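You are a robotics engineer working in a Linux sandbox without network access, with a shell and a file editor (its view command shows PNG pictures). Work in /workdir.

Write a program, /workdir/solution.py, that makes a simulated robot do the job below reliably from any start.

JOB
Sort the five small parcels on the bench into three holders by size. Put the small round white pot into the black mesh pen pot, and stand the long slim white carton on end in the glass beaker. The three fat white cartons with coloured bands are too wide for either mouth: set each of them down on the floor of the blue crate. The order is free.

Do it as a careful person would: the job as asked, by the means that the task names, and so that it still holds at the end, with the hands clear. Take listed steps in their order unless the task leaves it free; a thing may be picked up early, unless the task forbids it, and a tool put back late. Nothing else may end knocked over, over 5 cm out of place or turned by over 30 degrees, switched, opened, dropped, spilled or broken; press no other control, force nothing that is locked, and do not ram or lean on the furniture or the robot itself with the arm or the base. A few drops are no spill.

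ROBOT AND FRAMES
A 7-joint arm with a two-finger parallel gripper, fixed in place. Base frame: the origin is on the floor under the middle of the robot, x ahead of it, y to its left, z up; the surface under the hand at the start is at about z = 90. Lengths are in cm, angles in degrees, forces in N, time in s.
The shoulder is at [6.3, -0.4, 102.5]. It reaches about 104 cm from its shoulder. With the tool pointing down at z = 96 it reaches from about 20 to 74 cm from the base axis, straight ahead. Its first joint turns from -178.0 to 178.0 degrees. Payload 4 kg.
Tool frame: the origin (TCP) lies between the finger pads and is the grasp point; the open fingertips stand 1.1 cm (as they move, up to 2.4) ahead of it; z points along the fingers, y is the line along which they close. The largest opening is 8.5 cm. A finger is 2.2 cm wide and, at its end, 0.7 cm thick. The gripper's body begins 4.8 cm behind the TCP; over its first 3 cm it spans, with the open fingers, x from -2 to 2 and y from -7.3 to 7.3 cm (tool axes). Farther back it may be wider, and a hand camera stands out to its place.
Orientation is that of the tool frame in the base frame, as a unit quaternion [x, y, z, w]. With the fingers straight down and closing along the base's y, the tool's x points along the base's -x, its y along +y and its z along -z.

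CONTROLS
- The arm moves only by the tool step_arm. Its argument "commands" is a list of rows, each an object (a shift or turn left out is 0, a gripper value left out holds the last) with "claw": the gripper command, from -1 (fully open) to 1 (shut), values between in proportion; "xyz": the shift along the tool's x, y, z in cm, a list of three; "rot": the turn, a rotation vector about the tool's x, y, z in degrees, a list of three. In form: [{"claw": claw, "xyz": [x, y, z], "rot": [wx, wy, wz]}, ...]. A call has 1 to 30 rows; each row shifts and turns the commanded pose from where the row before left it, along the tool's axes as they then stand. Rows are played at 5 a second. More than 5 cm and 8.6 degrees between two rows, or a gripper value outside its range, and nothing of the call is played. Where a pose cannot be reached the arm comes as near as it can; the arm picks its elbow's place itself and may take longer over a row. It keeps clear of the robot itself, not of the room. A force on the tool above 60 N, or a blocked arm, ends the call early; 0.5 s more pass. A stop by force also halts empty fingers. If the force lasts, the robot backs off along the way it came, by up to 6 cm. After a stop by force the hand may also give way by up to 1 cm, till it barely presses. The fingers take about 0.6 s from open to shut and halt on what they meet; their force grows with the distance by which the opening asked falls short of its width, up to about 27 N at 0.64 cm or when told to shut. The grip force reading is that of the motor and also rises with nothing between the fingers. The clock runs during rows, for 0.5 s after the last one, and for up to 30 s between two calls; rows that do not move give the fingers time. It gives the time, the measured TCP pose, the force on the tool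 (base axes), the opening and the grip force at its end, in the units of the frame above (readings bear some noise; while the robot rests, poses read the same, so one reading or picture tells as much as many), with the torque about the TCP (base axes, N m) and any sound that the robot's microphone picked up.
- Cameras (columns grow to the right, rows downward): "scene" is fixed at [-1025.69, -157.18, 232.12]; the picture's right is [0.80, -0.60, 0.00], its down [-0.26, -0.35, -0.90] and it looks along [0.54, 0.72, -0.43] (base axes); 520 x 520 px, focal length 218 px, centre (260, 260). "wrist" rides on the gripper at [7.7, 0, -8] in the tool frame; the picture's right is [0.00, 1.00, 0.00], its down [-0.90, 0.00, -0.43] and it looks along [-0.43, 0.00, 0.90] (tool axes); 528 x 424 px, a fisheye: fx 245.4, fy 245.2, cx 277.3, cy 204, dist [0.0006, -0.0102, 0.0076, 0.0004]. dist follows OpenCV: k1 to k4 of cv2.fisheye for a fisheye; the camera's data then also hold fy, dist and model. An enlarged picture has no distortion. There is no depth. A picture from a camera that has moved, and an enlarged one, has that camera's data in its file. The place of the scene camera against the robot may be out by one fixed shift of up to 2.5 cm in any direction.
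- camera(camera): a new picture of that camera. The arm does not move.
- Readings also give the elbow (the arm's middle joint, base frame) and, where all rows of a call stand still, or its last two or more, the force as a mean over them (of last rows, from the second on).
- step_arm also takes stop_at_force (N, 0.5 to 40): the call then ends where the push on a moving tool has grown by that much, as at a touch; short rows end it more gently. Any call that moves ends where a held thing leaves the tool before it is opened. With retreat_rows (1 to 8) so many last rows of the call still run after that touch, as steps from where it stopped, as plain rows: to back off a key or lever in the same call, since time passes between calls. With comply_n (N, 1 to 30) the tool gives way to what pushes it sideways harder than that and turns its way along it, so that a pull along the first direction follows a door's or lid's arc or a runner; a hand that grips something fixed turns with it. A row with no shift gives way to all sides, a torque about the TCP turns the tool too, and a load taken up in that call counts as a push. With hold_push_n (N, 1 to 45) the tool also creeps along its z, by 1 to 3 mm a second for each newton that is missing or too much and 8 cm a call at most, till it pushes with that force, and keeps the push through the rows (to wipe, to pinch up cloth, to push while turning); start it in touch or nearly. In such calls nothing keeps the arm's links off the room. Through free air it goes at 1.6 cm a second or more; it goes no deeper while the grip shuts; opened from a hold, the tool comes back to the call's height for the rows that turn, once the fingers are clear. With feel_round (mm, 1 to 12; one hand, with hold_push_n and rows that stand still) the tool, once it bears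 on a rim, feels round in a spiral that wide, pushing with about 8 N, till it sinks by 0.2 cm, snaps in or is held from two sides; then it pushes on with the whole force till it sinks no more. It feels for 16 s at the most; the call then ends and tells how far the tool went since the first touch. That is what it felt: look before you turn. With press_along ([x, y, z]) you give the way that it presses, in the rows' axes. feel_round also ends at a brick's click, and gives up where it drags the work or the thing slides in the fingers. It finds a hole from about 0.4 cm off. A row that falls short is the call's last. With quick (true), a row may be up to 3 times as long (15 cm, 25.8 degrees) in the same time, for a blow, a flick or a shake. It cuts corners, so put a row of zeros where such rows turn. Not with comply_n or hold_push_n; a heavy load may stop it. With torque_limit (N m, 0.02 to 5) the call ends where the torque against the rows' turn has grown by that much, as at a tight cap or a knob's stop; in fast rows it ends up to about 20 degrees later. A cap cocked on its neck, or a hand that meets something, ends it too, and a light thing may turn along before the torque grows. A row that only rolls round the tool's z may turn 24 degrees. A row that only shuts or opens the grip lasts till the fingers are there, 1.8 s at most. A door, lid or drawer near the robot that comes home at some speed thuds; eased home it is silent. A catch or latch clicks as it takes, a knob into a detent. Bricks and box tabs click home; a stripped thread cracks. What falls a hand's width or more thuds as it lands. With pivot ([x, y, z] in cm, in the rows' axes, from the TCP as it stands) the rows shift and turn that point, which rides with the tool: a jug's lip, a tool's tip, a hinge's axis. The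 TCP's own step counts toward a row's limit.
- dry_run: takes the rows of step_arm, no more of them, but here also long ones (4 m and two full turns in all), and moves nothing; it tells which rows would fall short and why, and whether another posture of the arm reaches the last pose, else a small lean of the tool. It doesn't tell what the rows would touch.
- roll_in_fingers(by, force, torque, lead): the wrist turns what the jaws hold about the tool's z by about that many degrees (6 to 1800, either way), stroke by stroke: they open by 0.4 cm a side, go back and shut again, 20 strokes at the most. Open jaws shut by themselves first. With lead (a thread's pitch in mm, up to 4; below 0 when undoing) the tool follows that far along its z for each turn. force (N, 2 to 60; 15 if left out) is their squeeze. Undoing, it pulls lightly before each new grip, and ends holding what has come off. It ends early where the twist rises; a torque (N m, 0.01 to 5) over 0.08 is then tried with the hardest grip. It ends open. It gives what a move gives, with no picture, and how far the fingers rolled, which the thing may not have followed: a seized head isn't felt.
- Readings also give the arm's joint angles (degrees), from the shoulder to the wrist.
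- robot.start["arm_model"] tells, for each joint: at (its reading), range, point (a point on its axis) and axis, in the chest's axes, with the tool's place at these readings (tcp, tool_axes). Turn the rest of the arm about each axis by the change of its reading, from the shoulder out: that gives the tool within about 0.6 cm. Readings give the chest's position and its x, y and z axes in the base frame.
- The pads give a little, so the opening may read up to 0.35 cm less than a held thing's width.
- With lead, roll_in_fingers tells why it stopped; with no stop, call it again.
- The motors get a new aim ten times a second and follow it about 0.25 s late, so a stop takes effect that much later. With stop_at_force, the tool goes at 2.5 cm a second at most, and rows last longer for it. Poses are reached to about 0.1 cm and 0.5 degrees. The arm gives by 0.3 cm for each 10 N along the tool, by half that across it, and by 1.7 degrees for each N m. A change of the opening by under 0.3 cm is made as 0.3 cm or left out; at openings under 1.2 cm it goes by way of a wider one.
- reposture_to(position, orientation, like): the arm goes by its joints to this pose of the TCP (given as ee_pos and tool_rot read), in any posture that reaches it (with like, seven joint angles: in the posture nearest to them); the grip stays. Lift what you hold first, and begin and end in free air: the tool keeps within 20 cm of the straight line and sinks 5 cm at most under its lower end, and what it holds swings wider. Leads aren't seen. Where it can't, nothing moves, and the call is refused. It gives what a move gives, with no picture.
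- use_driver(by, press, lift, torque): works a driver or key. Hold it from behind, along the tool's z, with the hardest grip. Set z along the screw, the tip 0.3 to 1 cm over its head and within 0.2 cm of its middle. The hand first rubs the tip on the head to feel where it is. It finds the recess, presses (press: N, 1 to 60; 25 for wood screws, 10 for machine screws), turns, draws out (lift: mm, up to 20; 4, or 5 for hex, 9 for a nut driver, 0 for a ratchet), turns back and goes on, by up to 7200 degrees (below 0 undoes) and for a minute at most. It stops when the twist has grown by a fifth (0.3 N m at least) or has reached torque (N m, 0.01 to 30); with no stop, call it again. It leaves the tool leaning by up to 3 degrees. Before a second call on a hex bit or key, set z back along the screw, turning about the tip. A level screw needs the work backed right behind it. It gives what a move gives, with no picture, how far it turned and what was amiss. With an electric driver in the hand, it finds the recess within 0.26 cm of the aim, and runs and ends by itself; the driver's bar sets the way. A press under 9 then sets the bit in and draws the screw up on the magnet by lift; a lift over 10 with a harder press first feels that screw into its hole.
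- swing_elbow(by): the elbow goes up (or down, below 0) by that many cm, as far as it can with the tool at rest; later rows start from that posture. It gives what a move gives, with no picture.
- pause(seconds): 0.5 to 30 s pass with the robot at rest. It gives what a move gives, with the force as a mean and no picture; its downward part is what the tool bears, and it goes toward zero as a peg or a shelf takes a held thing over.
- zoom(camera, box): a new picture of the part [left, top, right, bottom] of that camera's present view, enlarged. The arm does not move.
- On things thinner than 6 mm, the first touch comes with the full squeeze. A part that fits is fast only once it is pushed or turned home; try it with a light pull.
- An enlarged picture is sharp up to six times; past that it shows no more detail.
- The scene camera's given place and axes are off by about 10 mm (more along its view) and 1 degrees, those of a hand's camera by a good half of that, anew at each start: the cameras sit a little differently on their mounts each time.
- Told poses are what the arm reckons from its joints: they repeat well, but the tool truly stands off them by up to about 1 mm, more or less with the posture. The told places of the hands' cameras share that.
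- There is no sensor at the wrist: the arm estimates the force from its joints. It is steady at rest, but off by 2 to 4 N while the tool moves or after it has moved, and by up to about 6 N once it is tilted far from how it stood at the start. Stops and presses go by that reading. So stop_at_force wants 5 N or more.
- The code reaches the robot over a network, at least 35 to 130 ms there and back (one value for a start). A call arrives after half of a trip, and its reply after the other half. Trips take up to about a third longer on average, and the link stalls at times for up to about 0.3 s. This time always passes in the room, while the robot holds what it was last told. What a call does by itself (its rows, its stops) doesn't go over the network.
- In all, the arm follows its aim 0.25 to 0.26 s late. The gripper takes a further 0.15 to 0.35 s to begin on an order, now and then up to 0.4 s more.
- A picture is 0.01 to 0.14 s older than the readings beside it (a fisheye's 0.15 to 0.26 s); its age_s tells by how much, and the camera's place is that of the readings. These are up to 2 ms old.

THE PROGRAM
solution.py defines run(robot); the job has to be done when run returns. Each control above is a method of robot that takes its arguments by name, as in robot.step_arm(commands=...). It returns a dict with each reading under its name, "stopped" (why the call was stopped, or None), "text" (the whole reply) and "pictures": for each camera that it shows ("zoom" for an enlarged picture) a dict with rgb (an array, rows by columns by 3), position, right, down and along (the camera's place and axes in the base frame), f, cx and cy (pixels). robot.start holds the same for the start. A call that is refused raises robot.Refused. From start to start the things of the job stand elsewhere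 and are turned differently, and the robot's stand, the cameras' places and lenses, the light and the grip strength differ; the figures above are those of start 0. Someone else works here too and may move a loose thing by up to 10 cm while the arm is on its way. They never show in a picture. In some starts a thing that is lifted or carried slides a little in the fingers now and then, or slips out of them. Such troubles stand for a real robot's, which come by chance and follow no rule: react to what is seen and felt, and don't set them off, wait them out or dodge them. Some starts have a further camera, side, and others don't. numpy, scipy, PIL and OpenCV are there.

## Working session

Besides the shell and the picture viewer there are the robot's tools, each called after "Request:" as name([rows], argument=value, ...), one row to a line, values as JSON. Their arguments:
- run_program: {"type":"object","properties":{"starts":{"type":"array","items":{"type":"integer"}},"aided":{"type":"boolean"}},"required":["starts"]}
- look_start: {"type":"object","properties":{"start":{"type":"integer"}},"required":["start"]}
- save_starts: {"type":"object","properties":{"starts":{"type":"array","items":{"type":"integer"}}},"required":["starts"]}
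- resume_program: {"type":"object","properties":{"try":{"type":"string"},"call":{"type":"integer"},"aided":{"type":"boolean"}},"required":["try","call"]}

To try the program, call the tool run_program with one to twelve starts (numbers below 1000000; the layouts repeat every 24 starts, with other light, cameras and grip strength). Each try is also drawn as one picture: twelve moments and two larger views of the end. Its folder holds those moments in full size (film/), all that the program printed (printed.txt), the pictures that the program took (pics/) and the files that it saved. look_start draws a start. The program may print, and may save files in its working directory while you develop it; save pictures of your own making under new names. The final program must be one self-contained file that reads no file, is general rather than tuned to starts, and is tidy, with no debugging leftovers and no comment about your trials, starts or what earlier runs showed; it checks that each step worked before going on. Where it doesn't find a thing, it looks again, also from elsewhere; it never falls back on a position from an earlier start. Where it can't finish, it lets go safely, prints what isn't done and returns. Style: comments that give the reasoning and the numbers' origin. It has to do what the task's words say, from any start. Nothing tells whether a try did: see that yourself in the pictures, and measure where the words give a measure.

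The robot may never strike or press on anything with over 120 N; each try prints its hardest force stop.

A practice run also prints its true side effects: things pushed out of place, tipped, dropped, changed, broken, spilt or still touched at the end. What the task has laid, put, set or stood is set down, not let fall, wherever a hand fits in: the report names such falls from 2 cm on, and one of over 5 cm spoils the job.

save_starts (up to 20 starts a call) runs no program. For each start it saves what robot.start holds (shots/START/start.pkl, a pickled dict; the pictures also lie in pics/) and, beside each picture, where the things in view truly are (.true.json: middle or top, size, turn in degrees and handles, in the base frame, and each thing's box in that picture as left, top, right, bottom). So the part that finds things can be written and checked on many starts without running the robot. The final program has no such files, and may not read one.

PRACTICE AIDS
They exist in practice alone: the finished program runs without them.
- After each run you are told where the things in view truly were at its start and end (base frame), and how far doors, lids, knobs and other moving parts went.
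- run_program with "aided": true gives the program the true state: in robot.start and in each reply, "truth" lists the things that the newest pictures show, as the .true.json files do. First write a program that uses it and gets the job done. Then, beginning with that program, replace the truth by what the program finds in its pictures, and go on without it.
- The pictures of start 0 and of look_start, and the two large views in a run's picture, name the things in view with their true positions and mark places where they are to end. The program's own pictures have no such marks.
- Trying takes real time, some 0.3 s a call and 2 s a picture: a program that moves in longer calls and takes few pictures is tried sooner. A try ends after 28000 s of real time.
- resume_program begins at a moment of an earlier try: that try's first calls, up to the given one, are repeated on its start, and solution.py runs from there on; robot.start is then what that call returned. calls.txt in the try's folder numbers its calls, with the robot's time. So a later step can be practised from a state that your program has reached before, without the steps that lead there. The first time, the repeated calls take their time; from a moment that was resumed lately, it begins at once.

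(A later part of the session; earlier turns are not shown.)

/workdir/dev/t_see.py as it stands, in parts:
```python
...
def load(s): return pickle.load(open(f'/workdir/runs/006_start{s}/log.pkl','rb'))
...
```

```bash
cd /workdir && cat dev/e_plan.py; cat dev/t_plan.py; cat dev/t_see.py
```

```text
# ---------------------------------------------------------------- planning

SAFE_HEIGHT = BENCH + 12.5   # clear of every loose thing (the beaker is 11 high), wherever it is moved
SNUG = 0.2                   # least room for the fingers: sight and arm are each good to about 0.1
RELEASE = 0.4                # the jaws open by this much inside a cup; under 0.3 they may not move
GREATEST_FALL = 4.5          # in a cup too narrow for the hand; a fall over 5 would spoil the job


class Room:
    """What the hand, its load and the forearm have to keep clear of."""

    def __init__(self, linkage, things):
        self.linkage, self.things = linkage, list(things)
        # Posts, a board and shelves begin a little behind the instrument's back.
        self.back = min([t.place[0] + 21 for t in self.things if t.shape is INSTRUMENT], default=np.inf)

    def without(self, *names):
        return Room(self.linkage, [t for t in self.things if t.name not in names])

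    def balls(self, pose, width, load):
        centres, radii = hand_balls(round(width, 1))
        if load:
            centres, radii = np.vstack([centres, load.skin]), np.append(radii, np.zeros(len(load.skin)))
        return carry(pose, centres), radii

    def lowest(self, pose, width, load=None):
        centres, radii = self.balls(pose, width, load)
        return (centres[:, 2] - radii).min()

    def clearance(self, pose, width, load=None):
        """The least gap, counted up to 3; negative if something is touched or the pose is out of reach."""
        q = self.linkage.solve(pose)
        if q is None:
            return -1.0
        centres, radii = self.balls(pose, width, load)
        # The forearm is 4.5 thick, and the arm may hold its elbow a little aside.
        forearm = np.linspace(pose[1] - self.linkage.hand * pose[0][:, 2], self.linkage.elbow(q), 6)
        centres, radii = np.vstack([centres, forearm]), np.append(radii, np.linspace(6, 9, 6))
        gap = min(3.0, (centres[:, 2] - radii)[radii > 0].min() - BENCH, self.back - (centres[:, 0] + radii).max())
        for thing in self.things:
            near = np.linalg.norm(centres - thing.place, axis=1) - radii < np.linalg.norm(thing.shape.half) + 3
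            if near.any():
                # The instrument's outline is only known to some millimetres.
                gap = min(gap, (thing.distance(centres[near]) - radii[near]).min() - 0.7 * (thing.shape is INSTRUMENT))
        return gap

    def descent(self, pose, width, load, over):
        """The way straight down to a pose, as (pose to start from, least gap); None if it is barred.

        It starts at the safe height, or, at the end of the reach, at least with everything above over.
        """
        if self.linkage.posture(pose) is None:
            return None
        lowest = self.lowest(pose, width, load)
        for height in np.linspace(max(SAFE_HEIGHT, over), over, 4):
            hover = lifted(pose, height - lowest)
            if self.linkage.posture(hover) is not None:
                gap = 3.0
                for rise in np.linspace(0, height - lowest, 8):
                    gap = min(gap, self.clearance(lifted(pose, rise), width, load))
                    if gap < 0.5 * SNUG:
                        return None
                return hover, gap
        return None

    def route(self, start, goal, width, load):
        """Legs (lists of poses) from one posture to another: straight by the joints, or up and round."""
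        linkage = self.linkage
        ends = [linkage.pose(q) for q in (start, goal)]
        gap = min([1.6] + [self.clearance(pose, width, load) for pose in ends]) - 0.1

        def detours(q, pose):
            raised = [linkage.posture(lifted(pose, height)) for height in (3, 7, 14)]
            tucked = np.array([q[0], -10, 75, q[3] / 2, 85, q[5]])     # hand high and near the base
            return [q] + [r for r in raised if r is not None] + [q + s * (tucked - q) for s in (0.15, 0.3, 0.6, 1)]

        def leg(a, b):
            poses = [linkage.pose(q) for q in np.linspace(a, b, int(np.abs(b - a).max() / 2.5) + 2)]
            if any(self.clearance(pose, width, load) < gap for pose in poses):
                return np.inf, poses
            # Ways below the safe height count for more, since things may have been moved.
            sag = np.array([max(0, SAFE_HEIGHT - 0.5 - self.lowest(pose, width, load)) for pose in poses[1:]])
            steps = np.array([rows_needed(p, q) for p, q in zip(poses, poses[1:])])
            return (steps * (1 + 3 * sag)).sum() + 3, poses

        def stub(a, b):
            return (0.0, []) if a is b else leg(a, b)

        outs = [(q, *stub(start, q)) for q in detours(start, ends[0])]
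        ins = [(q, *stub(q, goal)) for q in detours(goal, ends[1])]
        best_cost, best = np.inf, None
        for (a, cost_a, out), (b, cost_b, into) in sorted(itertools.product(outs, ins), key=lambda p: p[0][1] + p[1][1]):
            if cost_a + cost_b + rows_needed(linkage.pose(a), linkage.pose(b)) + 3 < best_cost:
                cost, middle = leg(a, b)
                if cost_a + cost + cost_b < best_cost:
                    best_cost, best = cost_a + cost + cost_b, [poses for poses in (out, middle, into) if poses]
        return best


class Grip:
    """A way to hold a thing, laid out for the thing as it is to stand when it is set down.

    stance turns the thing's own axes to that standing frame. There the jaws close along y, the
    tool leans toward +x, and the middle of the fingertips lies ahead of the thing's axis and
    depth under its top.
    """

    def __init__(self, thing, stance, lean, roll, ahead, depth, cost=0.0):
        half = np.abs(stance) @ thing.shape.half
        by_cap = thing.shape is POT and stance[2, 2] > 0.5
        self.stance, self.cost = stance, cost
        self.width = 2 * (POT.steps[1][0] if by_cap else half[1])
        R = aim(lean, 0, roll)
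        tcp = np.array([ahead, 0, half[2] - depth]) - fingertip(self.width) * R[:, 2]
        self.load = thing.at(inverse((stance.T @ R, stance.T @ tcp)))      # the thing in the tool frame
        self.form = lean, roll, round(ahead, 1), depth, round(self.width, 1), round(half[2], 1)

    def tool(self, thing):
        return compose(thing.pose, inverse(self.load.pose))


def level_grips(thing):
    """Grips from above on a thing that keeps its present side up. Leaning extends the reach."""
    # Up to 3.6 the fingers are thin enough to pass between neighbours.
    depth = min(3.6, 0.65 * (thing.top - thing.bottom))
    base = turn(-bearing(max(thing.pose[0].T, key=lambda axis: np.hypot(*axis[:2]))) * UP) @ thing.pose[0]
    for yaw, lean, shift in itertools.product(range(0, 360, 90), (0, 12, 24, 36), (0, -1.5, 1.5)):
        stance = turn(yaw * UP) @ base
        half = np.abs(stance) @ thing.shape.half
        if 2 * half[1] < WIDEST - 0.4 and abs(shift) < half[0] - 1.5:
            sink = depth - 0.8 * np.sin(np.radians(lean))
            ahead = shift + 0.5 * sink * np.tan(np.radians(lean))
            yield Grip(thing, stance, lean, 0, ahead, sink, lean / 24 + abs(shift) + 4 * (half[1] > 3.5))


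def slim_grips(thing):
    """Grips on one end of the slim carton, so that little of the hand has to enter the beaker.

    A lying carton is taken with the tool leaning by 90 degrees less the lean over the beaker.
    """
    for end, side, lean, roll in itertools.product((-90, 90), range(0, 360, 90), range(25, 56, 5), (0, 180)):
        stance = turn(side * UP) @ turn([end, 0, 0])
        yield Grip(thing, stance, lean, roll, 0.5, 1.6, abs(lean - 40) / 15)


def pot_grips(thing):
    """Grips on the pot's cap, with the pads' lowest corner (1.1 off their middle) just over its shoulder."""
    for yaw, lean, roll in itertools.product(range(0, 360, 15), range(0, 56, 5), (0, 180)):
        depth = CAP_HEIGHT - 0.3 - 1.1 * np.sin(np.radians(lean))
        if thing.pose[0][2, 2] < -0.5:
            yield Grip(thing, turn(yaw * UP) @ turn([180, 0, 0]), lean, roll, 0, depth - 0.3, lean / 30)
        elif roll == 0 or thing.pose[0][2, 2] < 0.5:
            yield Grip(thing, turn(yaw * UP), lean, roll, min(lean / 60, 0.5), depth, lean / 30)


Move = collections.namedtuple("Move", "cost pose hover opening fall", defaults=(0.0,))


def strain(linkage, pose):
    """A small cost for postures far from the arm's easy middle."""
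    q = linkage.solve(pose)
    return (q[3] / 90) ** 2 + (q[5] / 170) ** 2 + max(0, 30 - q[2]) / 30


def plan_pick(room, thing, grip):
    """The way down to a grip with the widest opening that the neighbours allow."""
    pose = grip.tool(thing)
    if abs(pose[0][2, 1]) > 0.05 or pose[0][2, 2] > -0.4:      # jaws level, fingers downward
        return None
    moves = []
    for spare in (2.4, 1.7, 1.0):
        opening = min(grip.width + spare, WIDEST)
        way = room.descent(pose, opening, None, thing.top + 1.5)
        if way and way[1] > SNUG - 0.05:
            moves.append(Move(0.6 / min(way[1], 1.0) + strain(room.linkage, pose), pose, way[0], opening))
            if way[1] > 0.7:
                break
    return min(moves, key=lambda move: move.cost, default=None)


def plan_set_down(room, load, grip, spots, yaws, over):
    """The best way to stand the load on one of some spots (x, y, height of the floor)."""
    half = np.abs(grip.stance) @ load.shape.half
    opening = min(grip.width + 1.4, WIDEST)
    options = []
    for spot, (yaw, cost) in itertools.product(spots, yaws):
        pose = compose((turn(yaw * UP) @ grip.stance, spot + half[2] * UP), inverse(load.pose))
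        if room.linkage.posture(pose) is not None:
            options.append((cost + strain(room.linkage, pose), pose))
    best = None
    for cost, pose in sorted(options, key=lambda option: option[0]):
        if best and cost > best.cost:
            break
        # The gaps are judged from 1 cm up, where the floor itself no longer counts.
        way = room.descent(lifted(pose, 1.0), opening, load, over)
        if way and way[1] > 0.6 and room.clearance(pose, opening) > 0.4:
            move = Move(cost + 3 * (1 - min(way[1], 1)) + (way[0][1][2] - pose[1][2] < SAFE_HEIGHT - BENCH - 1), pose, way[0], opening)
            best = min(best or move, move, key=lambda m: m.cost)
    return best


def plan_crate(room, load, grip, crate):
    """Six spots leave room for the fingers round each carton, however it is turned; the rest are spares."""
    yaw = bearing(crate.pose[0][:, 0])
    yaws = [(yaw + a, 0.7 * (a % 90 > 0)) for a in range(0, 360, 45)]
    floor = HOLDER_FLOOR - CRATE.half[2]
    for xs, ys in (((-5.8, 5.8), (-10.8, 0, 10.8)), ((-6.5, -3, 0, 3, 6.5), np.linspace(-11.5, 11.5, 7))):
        spots = carry(crate.pose, np.array([(x, y, floor) for x in xs for y in ys]))
        move = plan_set_down(room, load, grip, spots, yaws, crate.top + 1.5)
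        if move:
            return move
    return None


def plan_cup(room, load, grip, cup):
    """Lower the load as far into a cup as the fingers fit, with room to open them.

    Leaning fingers go deeper if the load is moved away from the side that they come from.
    """
    opening = grip.width + RELEASE
    half = np.abs(grip.stance) @ load.shape.half
    stand = (BENCH + HOLDER_FLOOR + half[2]) * UP
    centres, radii = hand_balls(round(opening, 1))
    probe = cup.at((np.eye(3), cup.place * UP))
    entries = []
    for tilt, shift in itertools.product((0, -5, 5, -10, 10), np.arange(-0.4, 1.1, 0.2)):
        pose = compose((turn([0, tilt, 0]) @ grip.stance, stand + [shift, 0, 0]), inverse(load.pose))
        # The load itself should pass the rim with more to spare than the fingers.
        if np.hypot(*carry(pose, load.skin)[:, :2].T).max() > cup.shape.bore - 0.45:
            continue
        falls = np.arange(GREATEST_FALL, 0.05, -0.1)
        hand = carry(pose, centres[centres[:, 2] > -9]) + falls[:, None, None] * UP
        fits = np.cumprod((probe.distance(hand) - radii[centres[:, 2] > -9]).min(1) > SNUG) > 0
        if fits[0]:
            fall = falls[fits][-1]
            entries.append((2 * fall + abs(tilt) / 3 + 0.4 * abs(shift), lifted(pose, fall), fall, tilt))
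    # For each tilt only the deepest entry is worth trying from all sides.
    entries = {tilt: (cost, pose, fall) for cost, pose, fall, tilt in sorted(entries, key=lambda e: -e[0])}
    best, others = None, room.without(cup.name)
    for (cost, entry, fall), yaw in itertools.product(entries.values(), range(0, 360, 10)):
        pose = compose((turn(yaw * UP), cup.place * [1, 1, 0]), entry)
        if room.linkage.posture(pose) is not None and (not best or cost + strain(room.linkage, pose) < best.cost):
            way = others.descent(pose, opening, load, cup.top + 1.0)
            if way and way[1] > 0.5:
                move = Move(cost + strain(room.linkage, pose) + 1.5 / min(way[1], 1.5), pose, way[0], opening, fall)
                best = min(best or move, move, key=lambda m: m.cost)
    return best


def plan_transfer(room, thing, grips, plan_put):
    """The cheapest grip that can be both taken and put down: (grip, pick, put), or None."""
    puts, best_cost, best = {}, np.inf, None
    for grip in sorted(grips, key=lambda grip: grip.cost):
        if grip.cost > best_cost or puts.get(grip.form, True) is None:
            continue
        pick = plan_pick(room, thing, grip)
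        if pick:
            if grip.form not in puts:
                puts[grip.form] = plan_put(room.without(thing.name), grip.load, grip)
            put = puts[grip.form]
            if put and grip.cost + pick.cost + put.cost < best_cost:
                best_cost, best = grip.cost + pick.cost + put.cost, (grip, pick, put)
    return best
import pickle,time,sys,json,glob
for f in('a_head','b_arm','c_shapes','d_see','e_plan'): exec(open(f'/workdir/dev/{f}.py').read())
NAMES={'lens tissue box':('fat 1 carton',FAT),'sealing ring box':('fat 2 carton',FAT),'syringe filter box':('fat 3 carton',FAT),'tube cap box':('slim carton',SLIM),'weighing pot':('pot',POT),'pen pot':('pen pot',PEN_POT),'beaker':('beaker',BEAKER)}
def layout(s):
    th={}
    for f in glob.glob(f'/workdir/shots/{s}/pics/*.true.json'):
        for t in json.load(open(f))['things']: th[t['name']+('' if 'centre' in t else ' top')]=t
    if s<12: th.update(pickle.load(open(f'/workdir/runs/006_start{s+24}/log.pkl','rb'))[-1][3])
    W={}
    for k,(n,sh) in NAMES.items(): W[n]=Thing(n,sh,(turn([0,0,th[k]['yaw']]),np.array([*th[k]['centre'][:2],BENCH+sh.half[2]])))
    W['crate']=Thing('crate',CRATE,(np.eye(3),np.array([*th['incoming sample crate top']['top'][:2],93.45])))
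    d=th['spare detector']['centre'][:2] if 'spare detector' in th else {8:(81.9,45),11:(91.9,50),23:(91.9,55)}.get(s,(86.9,50))
    W['instrument']=Thing('instrument',INSTRUMENT,(np.eye(3),np.array([*d,105.5])))
    return W
L=Linkage(pickle.load(open('/workdir/shots/0/start.pkl','rb')))
if __name__=='__main__':
  for s in map(int,sys.argv[1:]):
    W=layout(s); out=f'{s}:'; t0=time.time(); todo=[n for n in W if n.startswith('fat')]
    while todo:
        P={n:plan_transfer(Room(L,W.values()),W[n],level_grips(W[n]),lambda r,l,g:plan_crate(r,l,g,W['crate'])) for n in todo}
        P={n:p for n,p in P.items() if p}
        if not P: out+=' FAT FAIL'; break
        n=min(P,key=lambda n:P[n][0].cost+P[n][1].cost); g,pick,put=P[n]; todo.remove(n)
        out+=f' [l{g.form[0]} w{g.width:.0f} o{pick.opening:.1f} c{pick.cost:.1f}]'
        W[n]=W[n].at(compose(put.pose,g.load.pose))
    for n,G,c in(('pot',pot_grips,'pen pot'),('slim carton',slim_grips,'beaker')):
        p=plan_transfer(Room(L,W.values()),W[n],G(W[n]),lambda r,l,g:plan_cup(r,l,g,W[c]))
        if p:
            g,pick,put=p; out+=f' {n[:4]} l{g.form[0]} fall {put.fall:.1f} tilt{np.degrees(np.arccos(min(1,(put.pose[0]@g.load.pose[0]@g.stance.T)[2,2]))):.0f} j7 {L.solve(pick.pose)[5]:.0f}/{L.solve(put.pose)[5]:.0f} hov {Room(L,[]).lowest(pick.hover,5):.0f}'; W[n]=W[n].at(compose(put.pose,g.load.pose))
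        else: out+=f' {n} FAIL'
    print(out,'%.0fs'%(time.time()-t0))
import pickle,time,sys
for f in('a_head','b_arm','c_shapes','d_see'): exec(open(f'/workdir/dev/{f}.py').read())
def mk(l,mount=np.zeros(6)): return View(l[2],(Rotation.from_quat(l[1]['tool_rot']).as_matrix(),np.array(l[1]['ee_pos'])),l[1]['gripper_width'],mount)
def load(s): return pickle.load(open(f'/workdir/runs/006_start{s}/log.pkl','rb'))
SH={'fat':(FAT,['lens tissue box','sealing ring box','syringe filter box']),'slim':(SLIM,['tube cap box']),'pot':(POT,['weighing pot']),'pen':(PEN_POT,['pen pot']),'beaker':(BEAKER,['beaker'])}
if __name__=='__main__':
  for s in map(int,sys.argv[1:]):
    log=load(s); truth=log[-1][3]; t0=time.time()
    V=[mk(l) for l in log if l[0] in('start','R1','A','B','C','D','E','F')]
    m,n=calibrate(V); t1=time.time()
    out=f'{s} n={n} '
    for f,nm in((find_crate,'incoming sample crate'),(find_instrument,'spare detector')):
        t=f(V); out+=f' {t.name} {(t.place-truth[nm]["centre"])[:2].round(1) if nm in truth else t.place.round(1)} yaw {bearing(t.pose[0][:,0]):.1f} fit {t.fit:.2f}'
    print(out); t2=time.time()
    for k,(sh,names) in SH.items():
        cs=[refine(c,V,reach=.3,swing=4) for c in candidates(resting(k,sh),V,(12,-38),(102,52),10)]
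        good=[];bad=[]
        for i,c in enumerate(cs):
            e=min(np.linalg.norm(c.place-truth[n]['centre']) for n in names)
            (good if e<.6 else bad).append((i,round(c.fit,2),round(e,2)))
        print('   ',k,' '.join('#%d %.2f e%.2f'%g for g in good),'| false',' '.join('#%d %.2f e%.0f'%g for g in sorted(bad,key=lambda b:-b[1])[:2]))
    print('    time %.1f %.1f %.1f'%(t1-t0,t2-t1,time.time()-t2))
```

```bash
cd /workdir && cat dev/p3.py | head -80; echo ------; cat dev/p4.py | head -60; echo -----; cat runs/006_start24/printed.txt | head -30; python3 -c "
import pickle
s=pickle.load(open('shots/0/start.pkl','rb'));print(s.keys());print(s['arm_model']['range'])"
```

```text
def run(robot):
    arm = Arm(robot.start); log = []
    truth = {}
    def upd(r):
        for t in r.get('truth', []):
            if 'centre' in t: truth[t['name']] = t
    state = {'r': robot.start}
    keep = lambda r: {k: r[k] for k in ('ee_pos', 'tool_rot', 'joint angles', 'gripper_width')}
    upd(robot.start)
    log.append(('start', keep(robot.start), robot.start['pictures']['wrist'], dict(truth)))
    def solve(p, R):
        az = np.degrees(np.arctan2(p[1], p[0] - 6))
        for j7 in (0, 90, -90):
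            q = arm.ik(np.array(p, float), R, np.radians([-az, 20, 0, 70, 0, 60, j7]))
            if q is not None:
                q = (q + np.pi) % (2 * np.pi) - np.pi
                if (q > arm.lim[:, 0] + .03).all() and (q < arm.lim[:, 1] - .03).all() and q[3] > 0.25: return q
    def go(p, R):
        q = solve(p, R)
        if q is None: print('no ik', p); return False
        try:
            r = robot.reposture_to(position=list(map(float, p)), orientation=Rot.from_matrix(R).as_quat().tolist(), like=np.degrees(q).tolist())
        except robot.Refused as e:
            print('refused', p, e); return False
        state['r'] = robot.pause(seconds=0.5)
        return True
    def shot(name, target=None, half=45):
        r = robot.camera(camera='wrist'); upd(r); P = r['pictures']['wrist']
        log.append((name, keep(state['r']), P, dict(truth)))
        if target is not None:
            d = np.array(target) - P['position']; c = np.array([d @ P['right'], d @ P['down'], d @ P['along']])
            th = np.arctan2(np.hypot(*c[:2]), c[2]); uv = c[:2] / np.hypot(*c[:2]) * th * P['f'] + [P['cx'], P['cy']]
            r = robot.zoom(camera='wrist', box=[int(uv[0] - half), int(uv[1] - half), int(uv[0] + half), int(uv[1] + half)])
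            log.append((name + '_z', keep(state['r']), r['pictures']['zoom'], dict(truth)))
    sg = np.sign(robot.start['joint angles'][6])
    for name, p, lean, az, roll in [('R1', (38, 6, 122), 0, 0, -90 * sg), ('A', (33, 0, 127), 22, 0, 0), ('B', (29, 26, 128), 28, 48, 0), ('C', (48, 12, 127), 30, 10, 0),
                                    ('D', (71, 0, 125), 38, 0, 0), ('E', (54, -14, 121), 25, -15, 0), ('F', (30, -10, 118), 15, -20, 0), ('R2', (42, 0, 118), 0, 0, 90 * sg),
                                    ('G', (38, 4, 116), 45, 0, 0)]:
        if go(p, tool_R(lean, az, roll)): shot(name)
    for n in ['lens tissue box', 'sealing ring box', 'syringe filter box', 'tube cap box', 'weighing pot', 'pen pot', 'beaker']:
        c = np.array(truth[n]['centre']); c[2] = truth[n]['foot_top_z'][1]; az = np.degrees(np.arctan2(c[1], c[0] - 6))
        for lean in (10, 20, 30, 35, 40, 45):
            R = tool_R(lean, az); along = R @ [-0.43, 0, 0.903]
            p = c - along * 22 - R @ [7.7, 0, -8]
            if solve(p, R) is not None:
                if go(p, R): shot(n, c - [0, 0, 2], 75)
                break
    pickle.dump(log, open('log.pkl', 'wb'))
------
def run(robot):
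    arm = Arm(robot); L = arm.linkage; truth = {}
    def upd(r):
        for t in r.get('truth', []):
            if 'centre' in t: truth[t['name']] = t
    def say(n, goal=None):
        print(n, arm.pose[1], arm.joints, 'F', arm.reply['force'], arm.reply['stopped'], '' if goal is None else ('err', (arm.pose[1] - goal[1]).round(2), turn_of(goal[0].T @ arm.pose[0]).round(2)), 'w', arm.width)
    def swing(goal, j7=None):
        a, b = L.solve(arm.pose), L.solve(goal)
        a[5] += 360 * round((arm.joints[6] - a[5]) / 360)
        if j7 is not None: b[5] += 360 * round((j7 - b[5]) / 360)
        ok = arm.follow([L.pose(a + s * (b - a)) for s in np.linspace(0, 1, 30)[1:]])
        print('plan', b.round(0), ok); say('swing', goal)
    swing((aim(20, 0), np.array([45, 0, 122.]))); upd(robot.camera(camera='wrist'))
    for name, ws in (('pen pot', [5.2, 4.6, 4.0, 3.5, 3.0, 2.0]), ('beaker', [5.0, 4.0, 3.0])):
        c = np.array(truth[name]['centre']); top = truth[name]['foot_top_z'][1]; az = bearing(c - L.shoulder)
        for w in ws:
            s = (w / 2 - .57) / 5.75; tip = 1.1 + 5.75 * np.sqrt(1 - s * s) - 4.4
            c = np.array(truth[name]['centre'])
            g = aim(0, az), np.array([c[0], c[1], top + tip + 1.5])
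            if w == ws[0]: swing(lifted(g, 5))
            arm.follow([g]); arm.open_to(w)
            arm.follow([lifted(g, -7.5)], 0.15, stop_at_force=6)
            print(name, w, arm.width, 'depth %.2f' % (top - arm.pose[1][2] + tip), arm.reply['force'], str(arm.reply['stopped'])[:50])
            arm.follow([lifted(g, 3)]); upd(robot.camera(camera='wrist')); print(truth[name]['centre'])
    swing((aim(20, 0), np.array([45, 0, 122.])))
    g = aim(45, 180), np.array([42, 0, 112.])
    swing(g, 180); swing(lifted(g, -6), 180); swing((aim(45, 190), g[1]), 180)
    swing((aim(20, 0), np.array([45, 0, 122.])))
    g = aim(45, 0, 180), np.array([80, 0, 112.]); swing(g, 180)
    swing((aim(20, 0), np.array([45, 0, 122.])))
    g = aim(50, 90), np.array([45, 0, 108.]); swing(g)
    swing((aim(20, 0), np.array([45, 0, 122.])))
    swing((aim(0, 55), np.array([40, 50, 112.])))
    swing((aim(0, -30), np.array([25, -15, 108.])))
-----
dict_keys(['stopped', 'text', 't', 'ee_pos', 'tool_rot', 'force', 'torque', 'gripper_width', 'finger_force', 'joint angles', 'elbow', 'chest position', 'chest axes', 'pictures', 'arm_model'])
[[-175.0, 175.0], [-126.0, 126.0], [-175.0, 175.0], [2.0, 145.0], [-175.0, 175.0], [-117.0, 117.0], [-175.0, 175.0]]
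```

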